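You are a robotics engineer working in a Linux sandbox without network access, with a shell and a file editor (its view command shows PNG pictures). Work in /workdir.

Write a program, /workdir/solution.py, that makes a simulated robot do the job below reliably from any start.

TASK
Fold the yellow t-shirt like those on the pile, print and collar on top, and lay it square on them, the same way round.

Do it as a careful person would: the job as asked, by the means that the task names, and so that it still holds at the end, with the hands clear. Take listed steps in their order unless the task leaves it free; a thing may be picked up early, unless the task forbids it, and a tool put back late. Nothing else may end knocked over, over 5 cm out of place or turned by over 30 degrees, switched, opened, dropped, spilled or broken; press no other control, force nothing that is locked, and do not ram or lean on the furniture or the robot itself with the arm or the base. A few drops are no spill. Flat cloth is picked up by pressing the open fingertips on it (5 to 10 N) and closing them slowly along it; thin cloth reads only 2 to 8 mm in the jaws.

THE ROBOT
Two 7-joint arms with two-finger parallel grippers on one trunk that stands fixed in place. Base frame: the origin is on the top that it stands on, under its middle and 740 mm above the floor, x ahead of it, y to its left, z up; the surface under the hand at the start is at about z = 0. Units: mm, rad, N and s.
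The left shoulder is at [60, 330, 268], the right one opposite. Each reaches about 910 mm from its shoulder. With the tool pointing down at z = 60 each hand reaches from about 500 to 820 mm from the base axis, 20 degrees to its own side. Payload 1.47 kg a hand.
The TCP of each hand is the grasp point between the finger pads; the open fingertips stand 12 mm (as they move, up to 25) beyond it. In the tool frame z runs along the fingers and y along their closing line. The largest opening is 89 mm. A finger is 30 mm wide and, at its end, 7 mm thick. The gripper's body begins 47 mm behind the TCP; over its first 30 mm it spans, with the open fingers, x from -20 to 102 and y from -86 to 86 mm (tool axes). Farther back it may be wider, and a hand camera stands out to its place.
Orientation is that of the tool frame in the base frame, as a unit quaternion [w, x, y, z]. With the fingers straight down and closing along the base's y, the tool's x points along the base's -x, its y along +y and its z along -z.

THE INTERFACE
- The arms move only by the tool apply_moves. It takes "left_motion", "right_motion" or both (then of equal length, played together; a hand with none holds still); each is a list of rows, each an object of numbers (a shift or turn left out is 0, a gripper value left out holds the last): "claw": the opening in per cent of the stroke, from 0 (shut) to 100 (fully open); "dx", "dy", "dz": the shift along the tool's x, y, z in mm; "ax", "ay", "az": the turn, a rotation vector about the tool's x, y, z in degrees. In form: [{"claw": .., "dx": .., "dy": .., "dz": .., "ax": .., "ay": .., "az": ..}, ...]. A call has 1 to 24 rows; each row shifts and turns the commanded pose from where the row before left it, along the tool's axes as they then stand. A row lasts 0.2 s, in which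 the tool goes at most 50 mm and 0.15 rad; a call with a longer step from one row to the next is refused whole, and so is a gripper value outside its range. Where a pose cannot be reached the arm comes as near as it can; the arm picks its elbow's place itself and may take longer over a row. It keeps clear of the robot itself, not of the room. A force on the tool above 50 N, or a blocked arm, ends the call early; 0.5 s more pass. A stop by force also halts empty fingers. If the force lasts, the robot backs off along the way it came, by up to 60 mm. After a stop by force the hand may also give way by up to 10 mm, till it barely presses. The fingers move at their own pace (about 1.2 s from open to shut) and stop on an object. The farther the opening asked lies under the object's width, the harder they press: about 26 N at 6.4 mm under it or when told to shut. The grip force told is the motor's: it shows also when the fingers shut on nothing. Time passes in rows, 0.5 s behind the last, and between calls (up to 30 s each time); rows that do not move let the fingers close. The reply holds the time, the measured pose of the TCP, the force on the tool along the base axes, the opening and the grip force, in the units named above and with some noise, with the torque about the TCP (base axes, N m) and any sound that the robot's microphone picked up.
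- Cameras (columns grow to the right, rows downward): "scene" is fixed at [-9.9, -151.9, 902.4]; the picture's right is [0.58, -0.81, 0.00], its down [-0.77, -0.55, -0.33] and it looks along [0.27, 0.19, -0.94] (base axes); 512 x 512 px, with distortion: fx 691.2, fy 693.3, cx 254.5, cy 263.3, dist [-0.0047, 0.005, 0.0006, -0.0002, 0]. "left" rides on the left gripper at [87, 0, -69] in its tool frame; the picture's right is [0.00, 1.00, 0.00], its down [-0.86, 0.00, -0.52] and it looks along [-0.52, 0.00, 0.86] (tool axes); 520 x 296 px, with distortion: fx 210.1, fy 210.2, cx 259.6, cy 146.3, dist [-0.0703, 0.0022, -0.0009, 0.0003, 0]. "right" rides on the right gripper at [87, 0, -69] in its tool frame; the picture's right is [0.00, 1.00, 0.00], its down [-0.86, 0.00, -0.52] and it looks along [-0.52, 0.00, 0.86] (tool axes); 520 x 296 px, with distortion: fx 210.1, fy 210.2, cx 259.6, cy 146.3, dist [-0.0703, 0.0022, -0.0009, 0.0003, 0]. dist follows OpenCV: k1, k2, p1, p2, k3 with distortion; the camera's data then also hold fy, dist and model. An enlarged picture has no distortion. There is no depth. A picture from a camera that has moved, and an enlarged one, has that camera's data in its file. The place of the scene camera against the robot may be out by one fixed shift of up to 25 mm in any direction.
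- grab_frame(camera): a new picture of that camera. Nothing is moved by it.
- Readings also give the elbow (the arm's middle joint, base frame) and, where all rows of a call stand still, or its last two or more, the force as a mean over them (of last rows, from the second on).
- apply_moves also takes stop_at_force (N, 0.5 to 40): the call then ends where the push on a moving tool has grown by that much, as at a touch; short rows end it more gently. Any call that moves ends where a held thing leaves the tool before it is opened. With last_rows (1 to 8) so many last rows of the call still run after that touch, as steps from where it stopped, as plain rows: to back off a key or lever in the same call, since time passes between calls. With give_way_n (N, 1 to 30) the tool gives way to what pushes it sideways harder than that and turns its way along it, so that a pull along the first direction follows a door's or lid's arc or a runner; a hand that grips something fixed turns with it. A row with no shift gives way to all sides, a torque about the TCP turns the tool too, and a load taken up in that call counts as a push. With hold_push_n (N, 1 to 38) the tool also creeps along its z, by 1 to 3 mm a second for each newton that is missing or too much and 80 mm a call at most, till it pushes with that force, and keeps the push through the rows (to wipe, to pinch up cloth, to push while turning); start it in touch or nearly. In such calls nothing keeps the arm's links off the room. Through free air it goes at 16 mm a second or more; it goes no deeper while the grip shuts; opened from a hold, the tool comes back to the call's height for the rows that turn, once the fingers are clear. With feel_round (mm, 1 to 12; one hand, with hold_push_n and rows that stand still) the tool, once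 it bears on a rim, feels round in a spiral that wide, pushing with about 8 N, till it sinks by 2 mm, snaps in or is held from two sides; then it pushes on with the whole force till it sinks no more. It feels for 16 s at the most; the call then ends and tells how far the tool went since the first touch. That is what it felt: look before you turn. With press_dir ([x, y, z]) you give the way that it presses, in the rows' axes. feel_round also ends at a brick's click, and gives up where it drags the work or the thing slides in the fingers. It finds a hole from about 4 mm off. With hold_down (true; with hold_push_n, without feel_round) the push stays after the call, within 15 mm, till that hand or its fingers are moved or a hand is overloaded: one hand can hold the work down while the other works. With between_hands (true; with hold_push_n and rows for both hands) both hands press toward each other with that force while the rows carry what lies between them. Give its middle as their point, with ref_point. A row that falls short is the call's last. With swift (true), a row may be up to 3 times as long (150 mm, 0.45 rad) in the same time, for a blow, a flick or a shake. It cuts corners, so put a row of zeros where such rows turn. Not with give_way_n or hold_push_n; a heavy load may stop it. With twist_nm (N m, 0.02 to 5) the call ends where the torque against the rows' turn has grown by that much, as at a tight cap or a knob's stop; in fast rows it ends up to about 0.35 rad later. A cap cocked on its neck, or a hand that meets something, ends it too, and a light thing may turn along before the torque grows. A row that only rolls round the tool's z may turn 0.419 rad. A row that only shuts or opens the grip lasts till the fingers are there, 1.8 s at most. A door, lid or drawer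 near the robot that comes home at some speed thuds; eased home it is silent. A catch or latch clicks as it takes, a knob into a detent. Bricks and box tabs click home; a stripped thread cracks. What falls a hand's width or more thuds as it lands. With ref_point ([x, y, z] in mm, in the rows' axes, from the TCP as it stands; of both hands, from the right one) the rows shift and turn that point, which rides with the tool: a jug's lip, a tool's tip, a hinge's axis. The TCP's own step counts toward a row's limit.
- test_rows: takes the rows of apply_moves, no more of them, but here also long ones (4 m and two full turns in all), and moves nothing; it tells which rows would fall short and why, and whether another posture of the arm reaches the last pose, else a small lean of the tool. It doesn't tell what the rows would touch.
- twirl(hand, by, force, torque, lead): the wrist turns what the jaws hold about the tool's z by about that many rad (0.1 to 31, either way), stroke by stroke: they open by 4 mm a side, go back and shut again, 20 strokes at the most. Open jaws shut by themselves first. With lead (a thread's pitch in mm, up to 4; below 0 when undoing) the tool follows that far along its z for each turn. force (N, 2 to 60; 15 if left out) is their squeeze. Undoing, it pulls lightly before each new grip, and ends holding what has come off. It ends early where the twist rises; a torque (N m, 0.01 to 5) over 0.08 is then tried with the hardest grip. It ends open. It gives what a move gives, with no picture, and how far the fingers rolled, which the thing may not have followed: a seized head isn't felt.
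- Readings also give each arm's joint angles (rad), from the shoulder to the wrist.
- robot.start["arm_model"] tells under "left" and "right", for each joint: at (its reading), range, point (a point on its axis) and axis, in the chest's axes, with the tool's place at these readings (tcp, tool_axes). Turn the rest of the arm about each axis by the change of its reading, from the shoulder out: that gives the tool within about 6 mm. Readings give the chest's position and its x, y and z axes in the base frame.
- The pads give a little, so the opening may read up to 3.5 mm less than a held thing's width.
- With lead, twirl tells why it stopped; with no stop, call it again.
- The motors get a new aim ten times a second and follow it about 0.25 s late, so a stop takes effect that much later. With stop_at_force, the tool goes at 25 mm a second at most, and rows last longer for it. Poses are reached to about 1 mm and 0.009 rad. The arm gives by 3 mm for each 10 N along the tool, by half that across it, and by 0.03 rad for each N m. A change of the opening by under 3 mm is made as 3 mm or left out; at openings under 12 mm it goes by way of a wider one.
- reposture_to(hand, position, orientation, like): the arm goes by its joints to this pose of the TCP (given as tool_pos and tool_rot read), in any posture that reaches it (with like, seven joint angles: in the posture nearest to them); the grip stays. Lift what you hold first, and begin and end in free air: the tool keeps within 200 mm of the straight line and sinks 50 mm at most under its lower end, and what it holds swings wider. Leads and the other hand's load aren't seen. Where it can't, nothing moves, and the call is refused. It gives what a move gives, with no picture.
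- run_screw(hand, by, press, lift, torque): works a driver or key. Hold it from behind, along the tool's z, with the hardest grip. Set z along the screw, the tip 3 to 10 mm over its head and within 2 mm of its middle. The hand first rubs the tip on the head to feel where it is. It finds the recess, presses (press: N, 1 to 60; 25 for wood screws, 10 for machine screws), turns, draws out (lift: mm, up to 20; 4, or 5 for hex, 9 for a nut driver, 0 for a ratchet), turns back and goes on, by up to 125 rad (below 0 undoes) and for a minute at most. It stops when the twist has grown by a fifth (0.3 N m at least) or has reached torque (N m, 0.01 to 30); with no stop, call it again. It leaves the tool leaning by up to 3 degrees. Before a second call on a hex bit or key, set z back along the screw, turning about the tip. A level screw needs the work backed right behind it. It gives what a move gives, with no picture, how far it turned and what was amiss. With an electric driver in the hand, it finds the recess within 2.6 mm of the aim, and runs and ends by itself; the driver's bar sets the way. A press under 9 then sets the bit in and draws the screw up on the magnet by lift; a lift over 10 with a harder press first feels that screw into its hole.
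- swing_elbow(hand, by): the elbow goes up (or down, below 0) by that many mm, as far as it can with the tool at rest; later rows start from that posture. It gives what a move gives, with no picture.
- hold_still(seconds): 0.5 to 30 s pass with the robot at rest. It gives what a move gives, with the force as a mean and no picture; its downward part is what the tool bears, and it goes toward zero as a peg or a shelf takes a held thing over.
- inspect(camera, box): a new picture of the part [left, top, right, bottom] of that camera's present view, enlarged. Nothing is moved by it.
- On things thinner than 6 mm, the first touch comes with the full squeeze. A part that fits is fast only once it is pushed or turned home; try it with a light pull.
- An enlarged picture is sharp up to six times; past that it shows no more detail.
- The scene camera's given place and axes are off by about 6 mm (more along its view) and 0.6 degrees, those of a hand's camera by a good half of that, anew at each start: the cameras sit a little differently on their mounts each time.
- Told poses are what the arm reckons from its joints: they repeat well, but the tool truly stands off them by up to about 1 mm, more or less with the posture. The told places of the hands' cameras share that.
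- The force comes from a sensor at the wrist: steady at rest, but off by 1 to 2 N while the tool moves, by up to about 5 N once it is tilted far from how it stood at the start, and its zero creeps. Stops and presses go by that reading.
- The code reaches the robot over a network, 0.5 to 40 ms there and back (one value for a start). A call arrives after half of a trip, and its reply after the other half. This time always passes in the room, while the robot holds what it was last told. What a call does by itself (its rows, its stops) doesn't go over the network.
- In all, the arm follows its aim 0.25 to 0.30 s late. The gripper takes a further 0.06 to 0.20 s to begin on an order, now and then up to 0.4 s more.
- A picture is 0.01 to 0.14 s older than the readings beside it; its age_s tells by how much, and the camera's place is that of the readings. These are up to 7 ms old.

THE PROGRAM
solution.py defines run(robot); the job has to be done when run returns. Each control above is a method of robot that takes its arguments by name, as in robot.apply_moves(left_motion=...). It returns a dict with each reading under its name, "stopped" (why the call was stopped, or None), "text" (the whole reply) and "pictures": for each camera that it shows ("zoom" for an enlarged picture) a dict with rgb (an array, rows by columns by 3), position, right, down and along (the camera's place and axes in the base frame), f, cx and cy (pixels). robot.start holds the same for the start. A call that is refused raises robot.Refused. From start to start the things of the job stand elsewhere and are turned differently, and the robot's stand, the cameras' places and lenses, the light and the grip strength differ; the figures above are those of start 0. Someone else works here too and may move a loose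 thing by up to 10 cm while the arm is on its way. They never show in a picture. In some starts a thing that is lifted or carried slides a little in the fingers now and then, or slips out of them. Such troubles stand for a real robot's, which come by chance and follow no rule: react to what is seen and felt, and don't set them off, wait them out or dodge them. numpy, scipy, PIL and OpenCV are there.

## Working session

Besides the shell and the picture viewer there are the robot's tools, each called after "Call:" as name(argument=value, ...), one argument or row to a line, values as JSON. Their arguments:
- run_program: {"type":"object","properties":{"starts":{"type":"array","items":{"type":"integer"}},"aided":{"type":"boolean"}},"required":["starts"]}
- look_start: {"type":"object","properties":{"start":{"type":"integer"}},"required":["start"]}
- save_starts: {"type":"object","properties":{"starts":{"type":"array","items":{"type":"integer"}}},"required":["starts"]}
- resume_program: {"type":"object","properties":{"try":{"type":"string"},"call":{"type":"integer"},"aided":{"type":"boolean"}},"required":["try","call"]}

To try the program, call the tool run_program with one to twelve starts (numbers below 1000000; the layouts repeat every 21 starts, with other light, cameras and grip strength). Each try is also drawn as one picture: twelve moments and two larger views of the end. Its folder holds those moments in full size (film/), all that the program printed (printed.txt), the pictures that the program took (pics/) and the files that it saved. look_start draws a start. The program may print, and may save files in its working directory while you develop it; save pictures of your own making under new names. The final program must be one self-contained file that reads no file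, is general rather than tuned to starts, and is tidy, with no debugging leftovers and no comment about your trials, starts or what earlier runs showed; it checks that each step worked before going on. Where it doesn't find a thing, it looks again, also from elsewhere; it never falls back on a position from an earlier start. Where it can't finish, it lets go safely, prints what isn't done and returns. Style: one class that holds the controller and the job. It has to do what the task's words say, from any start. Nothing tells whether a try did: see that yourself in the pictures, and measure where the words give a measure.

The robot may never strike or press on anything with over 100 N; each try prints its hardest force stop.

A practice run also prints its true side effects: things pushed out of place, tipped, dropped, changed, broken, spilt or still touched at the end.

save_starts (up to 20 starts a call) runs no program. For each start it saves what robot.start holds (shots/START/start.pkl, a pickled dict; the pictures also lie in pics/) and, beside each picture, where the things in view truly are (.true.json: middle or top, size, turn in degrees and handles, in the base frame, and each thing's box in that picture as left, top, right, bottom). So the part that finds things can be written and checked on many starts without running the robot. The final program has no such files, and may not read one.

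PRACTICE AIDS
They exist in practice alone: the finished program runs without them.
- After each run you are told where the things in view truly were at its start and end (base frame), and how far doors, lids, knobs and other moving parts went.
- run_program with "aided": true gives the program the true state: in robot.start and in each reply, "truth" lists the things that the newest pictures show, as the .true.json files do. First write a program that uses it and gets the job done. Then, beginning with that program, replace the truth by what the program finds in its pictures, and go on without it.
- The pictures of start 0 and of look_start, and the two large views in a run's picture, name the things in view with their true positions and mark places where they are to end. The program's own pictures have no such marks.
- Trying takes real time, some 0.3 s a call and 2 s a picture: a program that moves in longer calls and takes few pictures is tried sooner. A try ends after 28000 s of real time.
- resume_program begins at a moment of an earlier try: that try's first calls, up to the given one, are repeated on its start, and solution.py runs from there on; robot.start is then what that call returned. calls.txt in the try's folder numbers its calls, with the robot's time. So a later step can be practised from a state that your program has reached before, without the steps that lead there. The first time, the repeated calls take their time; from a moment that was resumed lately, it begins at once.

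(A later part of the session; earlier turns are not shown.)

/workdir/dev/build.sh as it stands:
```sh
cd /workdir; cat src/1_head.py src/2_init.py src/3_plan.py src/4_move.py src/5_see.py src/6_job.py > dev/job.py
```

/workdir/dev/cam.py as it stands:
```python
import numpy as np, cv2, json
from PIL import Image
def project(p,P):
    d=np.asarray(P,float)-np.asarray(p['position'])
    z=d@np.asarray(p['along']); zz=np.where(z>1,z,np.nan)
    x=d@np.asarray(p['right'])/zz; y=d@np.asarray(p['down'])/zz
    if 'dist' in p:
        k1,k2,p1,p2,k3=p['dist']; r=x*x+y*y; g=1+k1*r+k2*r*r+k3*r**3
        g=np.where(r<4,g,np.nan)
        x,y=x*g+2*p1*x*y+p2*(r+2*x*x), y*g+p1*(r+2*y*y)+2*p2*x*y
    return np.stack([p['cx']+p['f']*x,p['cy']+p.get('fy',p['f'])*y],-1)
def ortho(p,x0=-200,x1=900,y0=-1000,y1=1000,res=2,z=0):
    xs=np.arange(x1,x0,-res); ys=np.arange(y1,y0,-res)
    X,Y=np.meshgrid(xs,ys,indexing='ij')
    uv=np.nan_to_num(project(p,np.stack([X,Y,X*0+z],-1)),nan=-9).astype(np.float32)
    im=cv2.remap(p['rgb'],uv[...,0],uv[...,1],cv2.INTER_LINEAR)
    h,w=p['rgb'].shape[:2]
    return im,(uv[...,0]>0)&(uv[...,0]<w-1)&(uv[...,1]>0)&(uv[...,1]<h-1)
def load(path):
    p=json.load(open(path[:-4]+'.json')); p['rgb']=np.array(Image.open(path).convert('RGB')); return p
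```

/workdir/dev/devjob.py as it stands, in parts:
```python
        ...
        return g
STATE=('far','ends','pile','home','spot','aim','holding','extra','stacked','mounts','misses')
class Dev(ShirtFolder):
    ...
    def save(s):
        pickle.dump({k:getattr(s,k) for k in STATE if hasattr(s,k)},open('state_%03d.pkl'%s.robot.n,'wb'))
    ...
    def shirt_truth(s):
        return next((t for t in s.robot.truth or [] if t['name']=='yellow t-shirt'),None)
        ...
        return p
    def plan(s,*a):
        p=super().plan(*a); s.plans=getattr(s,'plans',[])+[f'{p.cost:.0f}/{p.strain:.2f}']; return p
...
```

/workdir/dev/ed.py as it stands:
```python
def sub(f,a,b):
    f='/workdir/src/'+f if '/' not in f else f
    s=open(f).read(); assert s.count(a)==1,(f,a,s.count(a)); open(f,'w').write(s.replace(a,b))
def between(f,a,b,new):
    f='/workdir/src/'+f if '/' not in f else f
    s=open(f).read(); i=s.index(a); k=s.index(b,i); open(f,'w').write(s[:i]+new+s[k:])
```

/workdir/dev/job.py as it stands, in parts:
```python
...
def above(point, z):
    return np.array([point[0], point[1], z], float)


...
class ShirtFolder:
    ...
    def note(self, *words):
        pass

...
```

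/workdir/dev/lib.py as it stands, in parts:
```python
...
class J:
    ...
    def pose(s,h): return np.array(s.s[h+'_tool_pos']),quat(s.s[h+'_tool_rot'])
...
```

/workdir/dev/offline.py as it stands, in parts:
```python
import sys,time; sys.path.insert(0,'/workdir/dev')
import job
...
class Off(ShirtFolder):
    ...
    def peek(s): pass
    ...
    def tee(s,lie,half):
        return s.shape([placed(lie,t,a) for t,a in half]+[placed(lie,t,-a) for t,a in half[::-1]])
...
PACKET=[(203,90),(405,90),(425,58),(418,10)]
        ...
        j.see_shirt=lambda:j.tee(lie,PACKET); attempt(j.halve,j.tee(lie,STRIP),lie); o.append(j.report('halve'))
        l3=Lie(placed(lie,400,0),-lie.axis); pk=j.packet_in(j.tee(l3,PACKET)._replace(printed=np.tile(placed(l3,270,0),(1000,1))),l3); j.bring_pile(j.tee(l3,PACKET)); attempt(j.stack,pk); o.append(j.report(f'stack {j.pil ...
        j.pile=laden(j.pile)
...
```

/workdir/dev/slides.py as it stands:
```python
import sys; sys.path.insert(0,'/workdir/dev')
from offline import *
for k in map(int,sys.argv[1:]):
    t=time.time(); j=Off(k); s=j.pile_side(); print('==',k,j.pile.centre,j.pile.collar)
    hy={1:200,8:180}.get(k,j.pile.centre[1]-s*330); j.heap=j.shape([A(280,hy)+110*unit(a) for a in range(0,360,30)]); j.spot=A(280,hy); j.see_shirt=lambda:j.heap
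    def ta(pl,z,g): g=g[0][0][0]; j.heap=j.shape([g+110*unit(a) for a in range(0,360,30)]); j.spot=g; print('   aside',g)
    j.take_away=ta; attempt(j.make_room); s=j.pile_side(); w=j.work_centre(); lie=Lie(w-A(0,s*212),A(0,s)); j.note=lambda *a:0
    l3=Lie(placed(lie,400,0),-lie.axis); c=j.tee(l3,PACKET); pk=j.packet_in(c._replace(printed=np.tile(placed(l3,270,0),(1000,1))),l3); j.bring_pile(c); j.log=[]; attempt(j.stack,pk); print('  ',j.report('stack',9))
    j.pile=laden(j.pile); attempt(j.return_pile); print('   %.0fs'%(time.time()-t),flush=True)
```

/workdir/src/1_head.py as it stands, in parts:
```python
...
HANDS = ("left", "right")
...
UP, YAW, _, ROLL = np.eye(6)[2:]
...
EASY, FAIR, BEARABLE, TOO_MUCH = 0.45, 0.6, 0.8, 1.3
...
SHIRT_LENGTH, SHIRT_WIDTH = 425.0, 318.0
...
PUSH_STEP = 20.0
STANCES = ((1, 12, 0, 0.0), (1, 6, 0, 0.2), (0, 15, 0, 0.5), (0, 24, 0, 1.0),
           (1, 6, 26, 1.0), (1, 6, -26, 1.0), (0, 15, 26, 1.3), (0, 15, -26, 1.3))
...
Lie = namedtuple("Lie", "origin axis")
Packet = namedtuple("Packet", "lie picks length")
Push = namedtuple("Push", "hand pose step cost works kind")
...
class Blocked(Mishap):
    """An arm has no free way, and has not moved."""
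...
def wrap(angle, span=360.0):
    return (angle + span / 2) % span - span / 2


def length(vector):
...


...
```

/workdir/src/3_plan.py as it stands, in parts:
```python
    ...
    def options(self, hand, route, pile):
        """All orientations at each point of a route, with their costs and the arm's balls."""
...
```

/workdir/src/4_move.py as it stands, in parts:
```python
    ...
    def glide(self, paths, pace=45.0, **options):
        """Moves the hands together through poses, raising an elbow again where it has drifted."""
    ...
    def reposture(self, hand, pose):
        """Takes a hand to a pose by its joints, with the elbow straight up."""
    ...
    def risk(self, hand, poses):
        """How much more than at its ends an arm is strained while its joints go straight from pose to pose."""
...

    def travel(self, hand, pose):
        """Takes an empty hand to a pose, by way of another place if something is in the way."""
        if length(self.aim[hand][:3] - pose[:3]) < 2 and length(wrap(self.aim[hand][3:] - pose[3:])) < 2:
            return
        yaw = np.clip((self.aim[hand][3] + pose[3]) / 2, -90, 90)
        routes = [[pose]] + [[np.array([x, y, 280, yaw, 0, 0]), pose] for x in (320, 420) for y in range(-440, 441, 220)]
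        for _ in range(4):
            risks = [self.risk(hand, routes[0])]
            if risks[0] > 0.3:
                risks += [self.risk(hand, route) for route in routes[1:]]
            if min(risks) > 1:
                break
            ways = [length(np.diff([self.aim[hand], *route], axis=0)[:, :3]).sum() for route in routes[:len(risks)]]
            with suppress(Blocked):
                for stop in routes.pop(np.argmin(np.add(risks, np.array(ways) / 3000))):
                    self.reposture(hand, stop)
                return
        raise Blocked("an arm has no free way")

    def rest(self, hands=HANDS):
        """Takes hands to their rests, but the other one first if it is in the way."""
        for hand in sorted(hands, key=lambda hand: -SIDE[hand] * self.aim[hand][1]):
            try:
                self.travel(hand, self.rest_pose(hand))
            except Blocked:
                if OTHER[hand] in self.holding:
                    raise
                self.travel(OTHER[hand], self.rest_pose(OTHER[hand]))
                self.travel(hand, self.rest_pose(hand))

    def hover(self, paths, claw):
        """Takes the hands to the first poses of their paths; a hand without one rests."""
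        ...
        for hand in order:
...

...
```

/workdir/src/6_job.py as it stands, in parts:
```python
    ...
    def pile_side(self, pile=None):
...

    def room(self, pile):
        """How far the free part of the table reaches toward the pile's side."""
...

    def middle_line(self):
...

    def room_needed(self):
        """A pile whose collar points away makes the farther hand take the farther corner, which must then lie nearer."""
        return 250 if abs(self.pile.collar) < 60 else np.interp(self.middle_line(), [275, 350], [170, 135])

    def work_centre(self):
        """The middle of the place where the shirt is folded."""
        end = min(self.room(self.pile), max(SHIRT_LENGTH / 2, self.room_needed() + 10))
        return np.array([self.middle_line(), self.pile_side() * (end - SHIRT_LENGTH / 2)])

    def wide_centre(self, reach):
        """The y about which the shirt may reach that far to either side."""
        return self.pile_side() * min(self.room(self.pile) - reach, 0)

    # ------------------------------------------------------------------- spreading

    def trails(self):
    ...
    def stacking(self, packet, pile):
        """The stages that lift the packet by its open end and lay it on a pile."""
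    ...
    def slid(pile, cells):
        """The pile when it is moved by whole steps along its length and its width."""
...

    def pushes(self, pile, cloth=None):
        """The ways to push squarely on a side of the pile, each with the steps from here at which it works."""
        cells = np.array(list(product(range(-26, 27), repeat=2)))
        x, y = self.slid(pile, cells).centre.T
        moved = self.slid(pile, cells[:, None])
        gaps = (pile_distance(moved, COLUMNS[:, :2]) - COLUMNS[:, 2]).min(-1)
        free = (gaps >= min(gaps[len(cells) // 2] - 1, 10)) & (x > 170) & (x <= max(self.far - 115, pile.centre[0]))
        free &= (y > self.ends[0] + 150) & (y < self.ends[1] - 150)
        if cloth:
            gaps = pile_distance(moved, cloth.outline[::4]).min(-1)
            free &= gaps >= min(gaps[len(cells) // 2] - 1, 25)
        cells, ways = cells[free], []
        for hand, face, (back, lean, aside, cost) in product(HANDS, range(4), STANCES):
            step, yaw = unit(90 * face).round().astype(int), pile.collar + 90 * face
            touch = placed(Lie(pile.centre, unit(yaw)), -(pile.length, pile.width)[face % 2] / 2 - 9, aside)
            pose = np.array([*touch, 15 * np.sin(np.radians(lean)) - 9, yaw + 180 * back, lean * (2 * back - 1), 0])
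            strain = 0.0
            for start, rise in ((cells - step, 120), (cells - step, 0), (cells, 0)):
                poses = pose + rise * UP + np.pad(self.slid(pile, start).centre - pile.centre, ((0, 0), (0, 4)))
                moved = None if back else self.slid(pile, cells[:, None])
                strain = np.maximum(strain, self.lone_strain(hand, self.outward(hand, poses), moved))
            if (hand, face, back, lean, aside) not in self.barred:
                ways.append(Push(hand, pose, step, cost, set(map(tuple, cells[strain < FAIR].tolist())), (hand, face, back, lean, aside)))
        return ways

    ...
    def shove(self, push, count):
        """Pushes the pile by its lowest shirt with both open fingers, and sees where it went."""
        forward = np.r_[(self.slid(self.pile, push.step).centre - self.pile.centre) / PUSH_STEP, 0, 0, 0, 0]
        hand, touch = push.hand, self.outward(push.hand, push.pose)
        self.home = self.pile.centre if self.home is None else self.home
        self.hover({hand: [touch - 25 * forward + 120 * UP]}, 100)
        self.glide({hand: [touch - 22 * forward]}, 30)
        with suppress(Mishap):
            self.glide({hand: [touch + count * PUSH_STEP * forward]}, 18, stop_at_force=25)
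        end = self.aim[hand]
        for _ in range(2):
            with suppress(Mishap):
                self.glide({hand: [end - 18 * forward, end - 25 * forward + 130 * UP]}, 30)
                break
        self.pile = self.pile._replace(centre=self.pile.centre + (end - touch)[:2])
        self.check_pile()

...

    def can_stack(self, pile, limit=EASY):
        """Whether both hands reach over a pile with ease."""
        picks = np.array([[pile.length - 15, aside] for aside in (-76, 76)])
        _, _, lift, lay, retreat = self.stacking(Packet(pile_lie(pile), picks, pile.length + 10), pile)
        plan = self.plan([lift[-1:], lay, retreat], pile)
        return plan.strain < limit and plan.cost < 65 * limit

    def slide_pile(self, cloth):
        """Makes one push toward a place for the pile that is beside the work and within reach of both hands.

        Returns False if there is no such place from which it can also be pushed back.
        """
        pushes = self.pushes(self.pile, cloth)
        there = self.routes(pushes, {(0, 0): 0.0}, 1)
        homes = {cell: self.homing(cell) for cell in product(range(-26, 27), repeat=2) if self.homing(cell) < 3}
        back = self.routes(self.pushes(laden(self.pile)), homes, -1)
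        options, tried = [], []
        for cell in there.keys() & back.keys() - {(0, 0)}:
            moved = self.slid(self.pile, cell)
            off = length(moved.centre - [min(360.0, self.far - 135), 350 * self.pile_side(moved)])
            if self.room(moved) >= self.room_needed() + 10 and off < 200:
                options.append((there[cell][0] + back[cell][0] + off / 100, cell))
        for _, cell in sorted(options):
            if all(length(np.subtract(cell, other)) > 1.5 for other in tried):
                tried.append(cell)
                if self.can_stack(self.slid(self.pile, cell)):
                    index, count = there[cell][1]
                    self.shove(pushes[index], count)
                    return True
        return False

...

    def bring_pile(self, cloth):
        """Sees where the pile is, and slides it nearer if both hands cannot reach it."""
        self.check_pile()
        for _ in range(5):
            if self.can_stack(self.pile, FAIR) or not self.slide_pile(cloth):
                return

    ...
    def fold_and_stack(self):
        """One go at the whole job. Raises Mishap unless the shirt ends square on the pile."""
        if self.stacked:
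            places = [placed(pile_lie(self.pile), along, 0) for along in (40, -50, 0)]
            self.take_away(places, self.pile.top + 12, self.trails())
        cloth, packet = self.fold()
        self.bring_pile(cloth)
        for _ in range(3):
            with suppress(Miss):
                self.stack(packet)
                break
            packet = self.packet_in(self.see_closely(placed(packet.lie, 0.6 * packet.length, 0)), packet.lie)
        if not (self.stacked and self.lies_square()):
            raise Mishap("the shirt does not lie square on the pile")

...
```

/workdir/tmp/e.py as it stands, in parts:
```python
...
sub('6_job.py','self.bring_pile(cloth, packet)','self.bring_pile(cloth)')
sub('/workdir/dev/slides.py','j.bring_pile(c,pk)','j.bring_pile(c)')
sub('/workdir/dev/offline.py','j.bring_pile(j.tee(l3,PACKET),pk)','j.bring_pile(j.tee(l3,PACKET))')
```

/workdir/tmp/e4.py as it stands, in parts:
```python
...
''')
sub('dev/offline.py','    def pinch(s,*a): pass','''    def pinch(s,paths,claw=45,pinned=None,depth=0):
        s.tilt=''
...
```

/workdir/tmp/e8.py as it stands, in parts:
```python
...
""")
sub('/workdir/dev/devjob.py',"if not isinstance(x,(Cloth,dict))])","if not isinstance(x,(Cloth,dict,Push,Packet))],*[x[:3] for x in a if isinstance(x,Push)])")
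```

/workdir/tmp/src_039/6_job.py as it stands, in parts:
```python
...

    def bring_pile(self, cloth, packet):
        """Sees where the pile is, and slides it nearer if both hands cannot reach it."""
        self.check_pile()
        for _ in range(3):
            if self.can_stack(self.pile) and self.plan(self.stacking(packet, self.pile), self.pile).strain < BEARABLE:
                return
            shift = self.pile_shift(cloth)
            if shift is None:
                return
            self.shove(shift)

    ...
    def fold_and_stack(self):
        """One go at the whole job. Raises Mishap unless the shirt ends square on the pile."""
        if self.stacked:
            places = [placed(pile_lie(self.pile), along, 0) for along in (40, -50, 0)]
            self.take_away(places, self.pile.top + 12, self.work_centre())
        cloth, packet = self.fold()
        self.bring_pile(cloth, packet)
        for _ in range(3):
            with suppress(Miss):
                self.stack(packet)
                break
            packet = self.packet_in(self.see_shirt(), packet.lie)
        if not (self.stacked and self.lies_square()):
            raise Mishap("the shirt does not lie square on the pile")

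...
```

```bash
cd /workdir; cat > tmp/e5.py <<'E'
import sys; sys.path.insert(0,'/workdir/dev')
from ed import *
between('6_job.py','    def room_needed(self):','    def wide_centre','''    def room_needed(self):
        return np.interp(self.middle_line(), [275, 350], [170, 135])

    @staticmethod
    def room_wished(pile):
        """If the pile's collar points away, the farther hand takes the farther corner, which should then lie nearer."""
        return SHIRT_LENGTH / 2 + 48 * (abs(pile.collar) < 60)

    def work_centre(self, pile=None):
        """The middle of the place where the shirt is folded."""
        pile = pile or self.pile
        end = min(self.room(pile), self.room_wished(pile))
        return np.array([self.middle_line(), self.pile_side(pile) * (end - SHIRT_LENGTH / 2)])

''')
between('6_job.py','    def can_stack(self','    def slide_pile','''    def can_stack(self, pile, packet, limit=EASY):
        """Whether both hands can bring a packet onto a pile; without one, the packet that is still to be folded."""
        if packet is None:
            picks = np.array([[pile.length - 15, aside] for aside in (-72, 72)])
            packet = Packet(Lie(self.work_centre(pile), np.array([0, -self.pile_side(pile)])), picks, pile.length + 10)
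        plan = self.plan(self.stacking(packet, pile)[2:], pile)
        return plan.strain < limit and plan.cost < 90 * limit

''')
sub('6_job.py','def slide_pile(self, cloth):','def slide_pile(self, cloth, packet=None):')
sub('6_job.py','''                options.append((there[cell][0] + back[cell][0] + off / 100, cell))''','''                cramped = max(self.room_wished(moved) - self.room(moved), 0)
                options.append((there[cell][0] + back[cell][0] + off / 100 + cramped / 80, cell))''')
sub('6_job.py','if self.can_stack(self.slid(self.pile, cell)):','if self.can_stack(self.slid(self.pile, cell), packet):')
sub('6_job.py','''    def bring_pile(self, cloth):''','''    def bring_pile(self, cloth, packet):''')
sub('6_job.py','if self.can_stack(self.pile, FAIR) or not self.slide_pile(cloth):','if self.can_stack(self.pile, packet, FAIR) or not self.slide_pile(cloth, packet):')
sub('6_job.py','self.bring_pile(cloth)','self.bring_pile(cloth, packet)')
sub('dev/offline.py','j.bring_pile(j.tee(l3,PACKET))','j.bring_pile(j.tee(l3,PACKET),pk)')
sub('dev/slides.py','j.bring_pile(c)','j.bring_pile(c,pk)')
E
python tmp/e5.py; bash dev/build.sh; (python dev/slides.py 0 1 2 5 6 8 12 > tmp/off1.txt 2>&1 &); python dev/slides.py 9 10 13 14 15 16 19 20; cat tmp/off1.txt
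```

```text
== 9 [290. 692.] 165.0
   shove [290. 692.] [406. 661.] left [525.  12.]
   shove [406. 661.] [333. 390.] left [435.  12.]
   stack:21/0.03 l[289,-211,0,0,0]t0-20 r[431,-211,0,0,12]t0-20
   shove [333. 390.] [406. 661.] left [615.   6.]
   shove [406. 661.] [290. 692.] left [345.   6.]
   19s
== 10 [277. 111.] 169.0
   shove [277. 111.] [327. 366.] left [619.  12.]
   stack:21/0.07 l[289,-215,0,0,0]t0-20 r[431,-215,0,0,12]t0-20
   shove [327. 366.] [277. 111.] left [439.  12.]
   7s
== 13 [213. 640.] 173.0
   shove [213. 640.] [392. 618.] left [533.  12.]
   shove [392. 618.] [360. 360.] left [443.  12.]
   stack:17/0.15 l[259,-211,0,0,0]t0-20 r[401,-211,0,0,12]t0-20
   shove [360. 360.] [392. 618.] left [623.  12.]
   shove [392. 618.] [213. 640.] left [353.  12.]
   15s
== 14 [296. 491.] -172.0
   stack:25/0.05 l[273,-211,0,0,0]t0-20 r[415,-211,0,0,12]t0-20
   2s
== 15 [290. 512.] 171.0
   stack:41/0.19 l[205,-211,0,0,0]t0-20 r[347,-211,0,0,12]t0-20
   2s
== 16 [268. 455.] 170.0
   stack:37/0.24 l[289,-211,0,0,0]t0-20 r[431,-211,0,0,12]t0-20
   2s
== 19 [274. 281.] 172.0
   shove [274. 281.] [285. 360.] left [622.  12.]
   stack:30/0.08 l[205,-217,0,0,0]t0-20 r[347,-217,0,0,12]t0-20
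   shove [285. 360.] [274. 281.] left [442.  12.]
   6s
== 20 [263.  88.] -165.0
   shove [263.  88.] [289.  -9.] right [105.  12.]
   shove [289.  -9.] [424.  28.] left [195.  12.]
   shove [424.  28.] [331. 375.] left [285.  12.]
   stack:21/0.29 l[289,-213,0,0,0]t0-20 r[431,-213,0,0,12]t0-20
   shove [331. 375.] [398. 124.] left [105.   6.]
   shove [398. 124.] [263.  88.] left [15. 12.]
   18s
== 0 [ 265. -425.] -6.0
   stack:30/0.16 l[289,161,0,14,12]t0-20 r[431,161,0,-15,12]t0-16
   2s
== 1 [204. -80.] -14.0
   aside [ 360. -410.]
   shove [204. -80.] [325. 405.] left [256.   6.]
   stack:31/0.61 l[431,-181,0,0,12]t0-12 r[289,-181,0,15,0]t0-20
   shove [325. 405.] [204. -80.] left [436.   6.]
   15s
== 2 [221. 534.] -179.0
   stack:61/0.59 l[289,-211,0,0,0]t0-20 r[431,-211,0,0,12]t0-20
   7s
== 5 [326. 253.] -150.0
   shove [326. 253.] [395. 293.] right [210.  12.]
   shove [395. 293.] [355. 362.] left [300.  12.]
   stack:29/0.11 l[289,-243,0,0,0]t0-20 r[431,-243,0,0,12]t0-20
   shove [355. 362.] [395. 293.] left [120.  12.]
   shove [395. 293.] [326. 253.] left [30. 12.]
   14s
== 6 [218. 549.] 151.0
   shove [218. 549.] [410. 442.] left [511.  12.]
   stack:27/0.03 l[289,-211,0,0,0]t0-20 r[431,-211,0,0,12]t0-20
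   shove [410. 442.] [218. 549.] left [331.  12.]
   11s
== 8 [ 259. -148.] 28.0
   shove [ 259. -148.] [ 372. -360.] right [478.  12.]
   stack:24/0.34 l[289,241,0,-15,0]t0-20 r[431,241,0,-14,12]t0-2
   shove [ 372. -360.] [ 259. -148.] right [298.  12.]
   10s
== 12 [ 287. -416.] 11.0
   stack:26/0.15 l[289,165,0,14,12]t0-20 r[431,165,0,-14,12]t0-16
   2s
```

```bash
cd /workdir; cat > tmp/e6.py <<'E'
import sys; sys.path.insert(0,'/workdir/dev')
from ed import *
between('4_move.py','    def travel(self, hand, pose):','    def rest(self','''    def swing_to(self, hand, pose):
        """Takes an empty hand to a pose by its joints, by way of another place if something is in the way."""
        yaw = np.clip((self.aim[hand][3] + pose[3]) / 2, -90, 90)
        routes = [[pose]] + [[np.array([x, y, 280, yaw, 0, 0]), pose] for x in (320, 420) for y in range(-440, 441, 220)]
        for _ in range(3):
            risks = [self.risk(hand, routes[0])]
            if risks[0] > 0.3:
                risks += [self.risk(hand, route) for route in routes[1:]]
            if min(risks) > 1:
                break
            ways = [length(np.diff([self.aim[hand], *route], axis=0)[:, :3]).sum() for route in routes[:len(risks)]]
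            with suppress(Blocked):
                for stop in routes.pop(np.argmin(np.add(risks, np.array(ways) / 3000))):
                    self.reposture(hand, stop)
                return
        raise Blocked("an arm has no free way")

    def travel(self, hand, pose):
        """Takes an empty hand to a pose; near the robot, the last of the way may have to be a straight line."""
        if length(self.aim[hand][:3] - pose[:3]) < 2 and length(wrap(self.aim[hand][3:] - pose[3:])) < 2:
            return
        try:
            self.swing_to(hand, pose)
        except Blocked:
            if pose[0] > 330:
                raise
            self.swing_to(hand, np.r_[350, 0.9 * pose[1], max(pose[2], 200), pose[3:]])
            self.glide({hand: [pose]})

''')
between('6_job.py','        self.hover({hand: [touch - 25 * forward + 120 * UP]}, 100)','        end = self.aim[hand]','''        try:
            self.hover({hand: [touch - 25 * forward + 120 * UP]}, 100)
            self.glide({hand: [touch - 22 * forward]}, 30)
        except Mishap:
            self.barred.add(push.kind)
            self.glide({hand: [self.aim[hand] + [30, 0, 60, 0, 0, 0] * (self.aim[hand][2] < 100)]})
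            return
        with suppress(Mishap):
            self.glide({hand: [touch + count * PUSH_STEP * forward]}, 18, stop_at_force=25)
''')
sub('6_job.py','self.glide({hand: [self.aim[hand] + [30, 0, 60, 0, 0, 0] * (self.aim[hand][2] < 100)]})','self.glide({hand: [self.aim[hand] + max(110 - self.aim[hand][2], 0) * UP]})')
sub('6_job.py','''        for hand, face, (back, lean, aside, cost) in product(HANDS, range(4), STANCES):
''','''        for kind in sorted(set(product(HANDS, range(4), STANCES)) - self.barred):
            hand, face, (back, lean, aside, cost) = kind
''')
between('6_job.py','            if (hand, face, back, lean, aside) not in self.barred:','        return ways','''            ways.append(Push(hand, pose, step, cost, set(map(tuple, cells[strain < FAIR].tolist())), kind))
''')
E
python tmp/e6.py; bash dev/build.sh; python dev/slides.py 1 9; for r in runs/046_start*; do echo $r $(grep -E "^\S+ t=\S+ c\S+ (> (trail|spread|lay_out|fold_side|tuck|halve|stack|shove|take_away)|MISHAP|END)" $r/log.txt | sed -E 's/^\[([0-9]+)s [^]]*\] (> )?([a-zA-Z_]+).*/\3@\1/' | tr '\n' ' '); done
```

```text
== 1 [204. -80.] -14.0
   aside [ 360. -410.]
   shove [204. -80.] [325. 405.] left [256.   6.]
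   stack:31/0.61 l[431,-181,0,0,12]t0-12 r[289,-181,0,15,0]t0-20
   shove [325. 405.] [204. -80.] left [436.   6.]
   14s
== 9 [290. 692.] 165.0
   shove [290. 692.] [406. 661.] left [525.  12.]
   shove [406. 661.] [333. 390.] left [435.  12.]
   stack:21/0.03 l[289,-211,0,0,0]t0-20 r[431,-211,0,0,12]t0-20
   shove [333. 390.] [406. 661.] left [615.   6.]
   shove [406. 661.] [290. 692.] left [345.   6.]
   13s
runs/046_start21 trail@79 trail@389 spread@570 spread@740 lay_out@933 fold_side@1139 fold_side@1272 halve@1441 MISHAP@1694 END@1698
runs/046_start22 take_away@66 take_away@92 take_away@116 shove@479 MISHAP@488 END@491
runs/046_start23 trail@76 trail@395 spread@568 spread@745 lay_out@964 fold_side@1195 fold_side@1347 tuck@1517 tuck@1643 tuck@1829 MISHAP@1991 END@1995
runs/046_start26 shove@72 trail@104 trail@410 spread@568 spread@727 lay_out@930 lay_out@1126 spread@1126 lay_out@1484 fold_side@1850 fold_side@2065 tuck@2281 tuck@2492 tuck@2664 END@2854
runs/046_start27 trail@68 trail@423 spread@605 spread@764 spread@989 spread@1194 trail@1469 spread@1748 spread@2174 lay_out@2484 MISHAP@2848 END@2857
runs/046_start29 shove@77 trail@133 spread@421 lay_out@669 lay_out@885 spread@885 lay_out@1112 fold_side@1396 fold_side@1571 halve@1770 stack@2051 MISHAP@2068 shove@2069 END@2124
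runs/046_start30 trail@71 trail@367 spread@527 spread@733 lay_out@911 fold_side@1134 fold_side@1269 halve@1447 shove@1624 shove@1662 stack@1698 shove@2503 shove@2654 shove@2775 END@2830
runs/046_start33 trail@84 spread@392 spread@614 lay_out@792 trail@1044 spread@1268 spread@1604 lay_out@1997 fold_side@2418 fold_side@2598 END@2757
runs/046_start34 trail@65 spread@364 lay_out@547 fold_side@735 fold_side@849 halve@980 MISHAP@1135 END@1138
runs/046_start36 trail@68 trail@430 spread@647 spread@867 lay_out@1028 fold_side@1323 fold_side@1512 tuck@1699 tuck@1893 tuck@2073 MISHAP@2262 END@2266
runs/046_start37 trail@75 trail@385 spread@568 lay_out@751 lay_out@929 spread@929 lay_out@1181 fold_side@1481 fold_side@1637 halve@1854 MISHAP@1871 END@1881
runs/046_start41 take_away@68 shove@446 trail@524 trail@699 spread@859 spread@1085 spread@1363 spread@1692 trail@2052 spread@2305 spread@2613 END@2918
```

```bash
cd /workdir; python - <<'E'
import sys; sys.path.insert(0,'/workdir/dev')
from ed import *
sub('dev/devjob.py','''    def plan(s,*a):''','''    def peek(s,tag,cams=('left','right')):
        for c in cams: s.robot.grab_frame(camera=c)
        t=s.shirt_truth()
        if t: s.note('  peek',tag,np.round(t['own_corners'])[:,:3].astype(int).tolist(),'neck',t['neck'])
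    def release(s,*a,**k):
        look=s.stacked and len(s.holding)==2
        if look: s.peek('before release')
        super().release(*a,**k)
        if look: s.peek('after release')
    def plan(s,*a):''')
sub('dev/devjob.py',"'mounts','misses')","'mounts','misses','barred')")
E
cat > tmp/batch_solution.py <<'E'
import sys; sys.path.insert(0,'/workdir/dev')
from devjob import *
class Late(Exception): pass
class Timed(Dev):
    def make_room(s):
        if time.time()-s.t0>2350: raise Late()
        return super().make_room()
def run(robot):
    import job; job.ROUNDS=1; job.SPREAD_MOVES=12
    j=Timed(robot)
    try: j.run()
    except Exception: j.note(traceback.format_exc())
    j.note('END'); j.save()
    if j.pile:
        try: j.look(above(j.pile.centre,60),0,470.); j.rest()
        except Exception: j.note(traceback.format_exc())
E
cp tmp/batch_solution.py solution.py; rm -rf tmp/src_047; cp -r src tmp/src_047; python -c "import solution"; python -m pyflakes dev/job.py 2>/dev/null
```

```text
(no output)
```

Call:
run_program(
  starts=[42,43,44,46,47,48,50,55,57,61,62,58],
  aided=true,
)

```text
start 42: the program ran to its end; ended at 471 s after 247 calls; force stops 0; side effects: none; picture: runs/047_start42/film.png
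truly, at the start (base frame, mm): yellow t-shirt middle [197.0, -81.0, 26.0], its own corners (two of the hem, then the upper outer ends) [[213.0, -91.0, 1.0], [191.0, -28.0, 1.0], [176.0, 11.0, 5.0], [248.0, -166.0, 1.0]], the middle of its top edge [218.0, 32.0, 1.0], 24% lying open; folded yellow t-shirt middle [265.0, -425.0, 52.0], turned -96.0 degrees; folded yellow t-shirt middle [270.0, -424.0, 31.0], turned -95.0 degrees; folded yellow t-shirt middle [264.0, -432.0, 10.0], turned -97.0 degrees
truly, at the end (base frame, mm): yellow t-shirt middle [376.0, 249.0, 25.0], its own corners (two of the hem, then the upper outer ends) [[394.0, 368.0, 26.0], [382.0, 96.0, 11.0], [365.0, 274.0, 31.0], [385.0, 246.0, 38.0]], the middle of its top edge [410.0, 355.0, 23.0], 21% lying open; folded yellow t-shirt middle [265.0, -425.0, 52.0], turned -96.0 degrees; folded yellow t-shirt middle [270.0, -424.0, 31.0], turned -95.0 degrees; folded yellow t-shirt middle [264.0, -432.0, 10.0], turned -97.0 degrees
Not done: an arm has no room

start 43: the program ran to its end; ended at 460 s after 225 calls; force stops 0; side effects: none; picture: runs/047_start43/film.png
truly, at the start (base frame, mm): yellow t-shirt middle [215.0, 195.0, 26.0], its own corners (two of the hem, then the upper outer ends) [[233.0, 189.0, 1.0], [197.0, 245.0, 1.0], [173.0, 281.0, 5.0], [284.0, 124.0, 1.0]], the middle of its top edge [210.0, 310.0, 1.0], 24% lying open; folded yellow t-shirt middle [204.0, -80.0, 52.0], turned -104.0 degrees; folded yellow t-shirt middle [210.0, -82.0, 31.0], turned -103.0 degrees; folded yellow t-shirt middle [203.0, -85.0, 10.0], turned -105.0 degrees
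truly, at the end (base frame, mm): yellow t-shirt middle [358.0, -228.0, 14.0], its own corners (two of the hem, then the upper outer ends) [[491.0, -356.0, 12.0], [475.0, -397.0, 8.0], [336.0, -201.0, 47.0], [295.0, -183.0, 37.0]], the middle of its top edge [266.0, -186.0, 5.0], 39% lying open
Not done: an arm has no room

start 44: the program ran to its end; ended at 334 s after 185 calls; force stops 0; side effects: none; picture: runs/047_start44/film.png
truly, at the start (base frame, mm): yellow t-shirt middle [349.0, 244.0, 26.0], its own corners (two of the hem, then the upper outer ends) [[335.0, 256.0, 1.0], [348.0, 190.0, 1.0], [356.0, 149.0, 5.0], [312.0, 335.0, 1.0]], the middle of its top edge [311.0, 135.0, 1.0], 24% lying open; folded yellow t-shirt middle [221.0, 534.0, 52.0], turned 91.0 degrees; folded yellow t-shirt middle [213.0, 528.0, 31.0], turned 92.0 degrees; folded yellow t-shirt middle [221.0, 536.0, 10.0], turned 89.0 degrees
truly, at the end (base frame, mm): yellow t-shirt middle [359.0, -232.0, 18.0], its own corners (two of the hem, then the upper outer ends) [[412.0, -165.0, 30.0], [360.0, -326.0, 36.0], [352.0, -248.0, 11.0], [296.0, -136.0, 18.0]], the middle of its top edge [343.0, -310.0, 30.0], 25% lying open; folded yellow t-shirt middle [221.0, 534.0, 52.0], turned 91.0 degrees; folded yellow t-shirt middle [213.0, 528.0, 31.0], turned 92.0 degrees
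Not done: the cloth slipped out

start 46: the program ran to its end; ended at 527 s after 266 calls; force stops 0; side effects: none; picture: runs/047_start46/film.png
truly, at the start (base frame, mm): yellow t-shirt middle [306.0, -7.0, 26.0], its own corners (two of the hem, then the upper outer ends) [[288.0, -4.0, 1.0], [331.0, -55.0, 1.0], [358.0, -87.0, 5.0], [229.0, 54.0, 1.0]], the middle of its top edge [326.0, -121.0, 1.0], 24% lying open; folded yellow t-shirt middle [351.0, 310.0, 52.0], turned 89.0 degrees; folded yellow t-shirt middle [344.0, 305.0, 31.0], turned 90.0 degrees; folded yellow t-shirt middle [351.0, 314.0, 10.0], turned 88.0 degrees
truly, at the end (base frame, mm): yellow t-shirt middle [369.0, 322.0, 77.0], its own corners (two of the hem, then the upper outer ends) [[263.0, 284.0, 72.0], [257.0, 353.0, 67.0], [378.0, 359.0, 72.0], [396.0, 230.0, 73.0]], the middle of its top edge [261.0, 332.0, 75.0], 27% lying open; folded yellow t-shirt middle [351.0, 310.0, 52.0], turned 89.0 degrees; folded yellow t-shirt middle [344.0, 306.0, 31.0], turned 90.0 degrees; folded yellow t-shirt middle [351.0, 314.0, 10.0], turned 88.0 degrees
Not done: the shirt does not lie square on the pile

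start 47: the program ran to its end; ended at 436 s after 214 calls; force stops 0; side effects: kid pile was pushed out of place; picture: runs/047_start47/film.png
truly, at the start (base frame, mm): yellow t-shirt middle [321.0, -74.0, 26.0], its own corners (two of the hem, then the upper outer ends) [[305.0, -64.0, 1.0], [327.0, -127.0, 1.0], [342.0, -166.0, 5.0], [270.0, 11.0, 1.0]], the middle of its top edge [300.0, -187.0, 1.0], 24% lying open; folded yellow t-shirt middle [326.0, 253.0, 52.0], turned 120.0 degrees; folded yellow t-shirt middle [324.0, 251.0, 31.0], turned 121.0 degrees; folded yellow t-shirt middle [326.0, 259.0, 10.0], turned 119.0 degrees
truly, at the end (base frame, mm): yellow t-shirt middle [459.0, -40.0, 9.0], its own corners (two of the hem, then the upper outer ends) [[526.0, -313.0, 2.0], [552.0, -143.0, 2.0], [565.0, 156.0, 26.0], [252.0, -139.0, 2.0]], the middle of its top edge [358.0, 96.0, 2.0], 64% lying open; folded yellow t-shirt middle [353.0, 374.0, 52.0], turned 121.0 degrees; folded yellow t-shirt middle [352.0, 372.0, 31.0], turned 121.0 degrees; folded yellow t-shirt middle [351.0, 374.0, 10.0], turned 120.0 degrees

start 48: the program ran to its end; ended at 552 s after 279 calls; force stops 0; side effects: none; picture: runs/047_start48/film.png
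truly, at the start (base frame, mm): yellow t-shirt middle [358.0, 182.0, 26.0], its own corners (two of the hem, then the upper outer ends) [[341.0, 190.0, 1.0], [370.0, 130.0, 1.0], [388.0, 92.0, 5.0], [299.0, 261.0, 1.0]], the middle of its top edge [348.0, 67.0, 1.0], 24% lying open; folded yellow t-shirt middle [218.0, 549.0, 52.0], turned 61.0 degrees; folded yellow t-shirt middle [213.0, 543.0, 31.0], turned 62.0 degrees; folded yellow t-shirt middle [221.0, 546.0, 10.0], turned 59.0 degrees
truly, at the end (base frame, mm): yellow t-shirt middle [241.0, 558.0, 76.0], its own corners (two of the hem, then the upper outer ends) [[131.0, 567.0, 70.0], [183.0, 652.0, 71.0], [262.0, 593.0, 71.0], [245.0, 587.0, 67.0]], the middle of its top edge [154.0, 621.0, 66.0], 28% lying open; folded yellow t-shirt middle [230.0, 556.0, 52.0], turned 56.0 degrees; folded yellow t-shirt middle [226.0, 551.0, 31.0], turned 57.0 degrees; folded yellow t-shirt middle [229.0, 554.0, 10.0], turned 57.0 degrees
The shirt lies folded on the pile.

start 50: the program ran to its end; ended at 416 s after 215 calls; force stops 0; side effects: none; picture: runs/047_start50/film.png
truly, at the start (base frame, mm): yellow t-shirt middle [249.0, 135.0, 26.0], its own corners (two of the hem, then the upper outer ends) [[266.0, 127.0, 1.0], [234.0, 186.0, 1.0], [213.0, 223.0, 5.0], [313.0, 59.0, 1.0]], the middle of its top edge [252.0, 250.0, 1.0], 24% lying open; folded yellow t-shirt middle [259.0, -148.0, 52.0], turned -62.0 degrees; folded yellow t-shirt middle [261.0, -146.0, 31.0], turned -61.0 degrees; folded yellow t-shirt middle [259.0, -154.0, 10.0], turned -64.0 degrees
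truly, at the end (base frame, mm): yellow t-shirt middle [239.0, -151.0, 77.0], its own corners (two of the hem, then the upper outer ends) [[307.0, -84.0, 83.0], [328.0, -126.0, 73.0], [265.0, -201.0, 71.0], [219.0, -104.0, 71.0]], the middle of its top edge [325.0, -103.0, 71.0], 25% lying open; folded yellow t-shirt middle [258.0, -149.0, 52.0], turned -62.0 degrees; folded yellow t-shirt middle [261.0, -148.0, 31.0], turned -62.0 degrees; folded yellow t-shirt middle [258.0, -150.0, 10.0], turned -62.0 degrees
The shirt lies folded on the pile.

start 55: the program ran to its end; ended at 357 s after 188 calls; force stops 0; side effects: none; picture: runs/047_start55/film.png
truly, at the start (base frame, mm): yellow t-shirt middle [267.0, 328.0, 26.0], its own corners (two of the hem, then the upper outer ends) [[250.0, 338.0, 1.0], [273.0, 275.0, 1.0], [289.0, 236.0, 5.0], [215.0, 412.0, 1.0]], the middle of its top edge [246.0, 215.0, 1.0], 23% lying open; folded yellow t-shirt middle [213.0, 640.0, 52.0], turned 83.0 degrees; folded yellow t-shirt middle [208.0, 640.0, 31.0], turned 84.0 degrees; folded yellow t-shirt middle [214.0, 648.0, 10.0], turned 81.0 degrees
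truly, at the end (base frame, mm): yellow t-shirt middle [228.0, 648.0, 78.0], its own corners (two of the hem, then the upper outer ends) [[133.0, 655.0, 76.0], [141.0, 694.0, 70.0], [251.0, 657.0, 67.0], [222.0, 598.0, 71.0]], the middle of its top edge [127.0, 678.0, 69.0], 25% lying open; folded yellow t-shirt middle [225.0, 649.0, 52.0], turned 79.0 degrees; folded yellow t-shirt middle [220.0, 651.0, 31.0], turned 79.0 degrees; folded yellow t-shirt middle [220.0, 651.0, 10.0], turned 79.0 degrees
The shirt lies folded on the pile.

start 57: the program ran to its end; ended at 399 s after 200 calls; force stops 0; side effects: none; picture: runs/047_start57/film.png
truly, at the start (base frame, mm): yellow t-shirt middle [233.0, 148.0, 26.0], its own corners (two of the hem, then the upper outer ends) [[214.0, 147.0, 1.0], [268.0, 108.0, 1.0], [303.0, 84.0, 5.0], [143.0, 188.0, 1.0]], the middle of its top edge [280.0, 43.0, 1.0], 24% lying open; folded yellow t-shirt middle [290.0, 512.0, 52.0], turned 81.0 degrees; folded yellow t-shirt middle [285.0, 514.0, 31.0], turned 82.0 degrees; folded yellow t-shirt middle [292.0, 520.0, 10.0], turned 79.0 degrees
truly, at the end (base frame, mm): yellow t-shirt middle [251.0, 41.0, 10.0], its own corners (two of the hem, then the upper outer ends) [[419.0, 225.0, 4.0], [444.0, -79.0, 2.0], [201.0, -189.0, 17.0], [178.0, 191.0, 7.0]], the middle of its top edge [146.0, 5.0, 2.0], 66% lying open; folded yellow t-shirt middle [290.0, 512.0, 52.0], turned 81.0 degrees; folded yellow t-shirt middle [285.0, 514.0, 31.0], turned 82.0 degrees

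start 61: the program ran to its end; ended at 306 s after 181 calls; force stops 0; side effects: none; picture: runs/047_start61/film.png
truly, at the start (base frame, mm): yellow t-shirt middle [216.0, -133.0, 26.0], its own corners (two of the hem, then the upper outer ends) [[197.0, -129.0, 1.0], [239.0, -181.0, 1.0], [265.0, -214.0, 5.0], [140.0, -69.0, 1.0]], the middle of its top edge [232.0, -247.0, 1.0], 24% lying open; folded yellow t-shirt middle [274.0, 281.0, 52.0], turned 82.0 degrees; folded yellow t-shirt middle [268.0, 283.0, 31.0], turned 83.0 degrees; folded yellow t-shirt middle [275.0, 290.0, 10.0], turned 81.0 degrees
truly, at the end (base frame, mm): yellow t-shirt middle [286.0, 281.0, 76.0], its own corners (two of the hem, then the upper outer ends) [[185.0, 281.0, 70.0], [188.0, 322.0, 80.0], [313.0, 341.0, 71.0], [311.0, 181.0, 68.0]], the middle of its top edge [173.0, 293.0, 70.0], 26% lying open; folded yellow t-shirt middle [279.0, 287.0, 52.0], turned 83.0 degrees; folded yellow t-shirt middle [274.0, 288.0, 31.0], turned 84.0 degrees; folded yellow t-shirt middle [277.0, 289.0, 10.0], turned 82.0 degrees
The shirt lies folded on the pile.

start 62: the program ran to its end; ended at 410 s after 217 calls; force stops 0; side effects: none; picture: runs/047_start62/film.png
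truly, at the start (base frame, mm): yellow t-shirt middle [331.0, -228.0, 26.0], its own corners (two of the hem, then the upper outer ends) [[314.0, -220.0, 1.0], [346.0, -279.0, 1.0], [366.0, -316.0, 5.0], [268.0, -152.0, 1.0]], the middle of its top edge [327.0, -343.0, 1.0], 24% lying open; folded yellow t-shirt middle [263.0, 88.0, 52.0], turned 105.0 degrees; folded yellow t-shirt middle [258.0, 80.0, 31.0], turned 106.0 degrees; folded yellow t-shirt middle [262.0, 85.0, 10.0], turned 104.0 degrees
truly, at the end (base frame, mm): yellow t-shirt middle [280.0, 94.0, 83.0], its own corners (two of the hem, then the upper outer ends) [[287.0, 160.0, 70.0], [194.0, 43.0, 64.0], [287.0, 82.0, 87.0], [299.0, 67.0, 80.0]], the middle of its top edge [187.0, 20.0, 64.0], 26% lying open
Not done: the shirt does not lie square on the pile

start 58: the program ran to its end; ended at 367 s after 193 calls; force stops 0; side effects: none; picture: runs/047_start58/film.png
truly, at the start (base frame, mm): yellow t-shirt middle [247.0, -3.0, 26.0], its own corners (two of the hem, then the upper outer ends) [[230.0, 6.0, 1.0], [257.0, -56.0, 1.0], [275.0, -94.0, 5.0], [189.0, 77.0, 1.0]], the middle of its top edge [234.0, -117.0, 1.0], 24% lying open; folded yellow t-shirt middle [268.0, 455.0, 52.0], turned 80.0 degrees; folded yellow t-shirt middle [263.0, 458.0, 31.0], turned 81.0 degrees; folded yellow t-shirt middle [269.0, 463.0, 10.0], turned 78.0 degrees
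truly, at the end (base frame, mm): yellow t-shirt middle [277.0, 442.0, 76.0], its own corners (two of the hem, then the upper outer ends) [[170.0, 434.0, 69.0], [204.0, 508.0, 68.0], [276.0, 415.0, 88.0], [274.0, 381.0, 72.0]], the middle of its top edge [169.0, 472.0, 64.0], 27% lying open; folded yellow t-shirt middle [268.0, 455.0, 52.0], turned 80.0 degrees
Not done: the shirt does not lie square on the pile
```

```bash
cd /workdir; for r in runs/047_start*; do echo $r $(grep -E "^\S+ t=\S+ c\S+ (> (trail|spread|lay_out|fold_side|tuck|halve|stack|shove|take_away)|MISHAP|END)" $r/log.txt | sed -E 's/^\[([0-9]+)s [^]]*\] (> )?([a-zA-Z_]+).*/\3@\1/' | tr '\n' ' '); done; python dev/ends.py '047_start*'
```

```text
runs/047_start42 trail@73 trail@302 spread@495 lay_out@745 spread@745 spread@946 trail@957 spread@1139 spread@1352 lay_out@1533 fold_side@1762 fold_side@1900 halve@2053 stack@2217 MISHAP@2407 END@2573
runs/047_start43 take_away@64 shove@568 trail@706 trail@941 trail@1197 spread@1416 spread@1648 lay_out@1866 fold_side@2121 fold_side@2223 halve@2338 MISHAP@2351 shove@2354 END@2611
runs/047_start44 trail@68 trail@285 spread@485 spread@690 lay_out@861 fold_side@1076 fold_side@1191 halve@1322 stack@1473 MISHAP@1713 END@2068
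runs/047_start46 trail@61 trail@318 spread@503 spread@716 lay_out@929 spread@929 trail@1244 trail@1436 spread@1602 spread@1812 lay_out@2062 fold_side@2292 fold_side@2414 halve@2535 stack@2655 MISHAP@2880 END@2885
runs/047_start47 shove@70 shove@117 trail@152 trail@365 spread@557 spread@734 lay_out@957 spread@1266 lay_out@1478 spread@1719 trail@2100 spread@2262 END@2447
runs/047_start48 trail@68 trail@276 spread@460 spread@661 spread@869 spread@1114 trail@1364 spread@1520 spread@1743 lay_out@1997 fold_side@2220 fold_side@2317 halve@2455 shove@2596 stack@2639 shove@2936 END@3045
runs/047_start50 shove@72 trail@127 spread@314 lay_out@606 lay_out@821 spread@821 lay_out@1107 fold_side@1327 fold_side@1452 halve@1580 stack@1744 shove@2224 END@2395
runs/047_start55 trail@57 spread@293 lay_out@507 fold_side@718 fold_side@824 halve@957 shove@1140 shove@1180 stack@1229 shove@1588 shove@1803 END@1934
runs/047_start57 trail@59 spread@246 spread@451 spread@671 spread@891 trail@1206 trail@1390 spread@1599 spread@1794 lay_out@1989 spread@2231 END@2500
runs/047_start58 trail@69 trail@271 spread@471 spread@700 lay_out@905 fold_side@1170 fold_side@1310 halve@1440 stack@1598 MISHAP@2087 END@2089
runs/047_start61 shove@66 trail@103 spread@319 lay_out@531 fold_side@769 fold_side@889 halve@1035 stack@1199 shove@1573 END@1658
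runs/047_start62 shove@63 shove@101 shove@151 trail@219 spread@444 lay_out@701 fold_side@920 fold_side@1043 halve@1174 stack@1328 MISHAP@1737 shove@1739 shove@2000 shove@2045 END@2185
```

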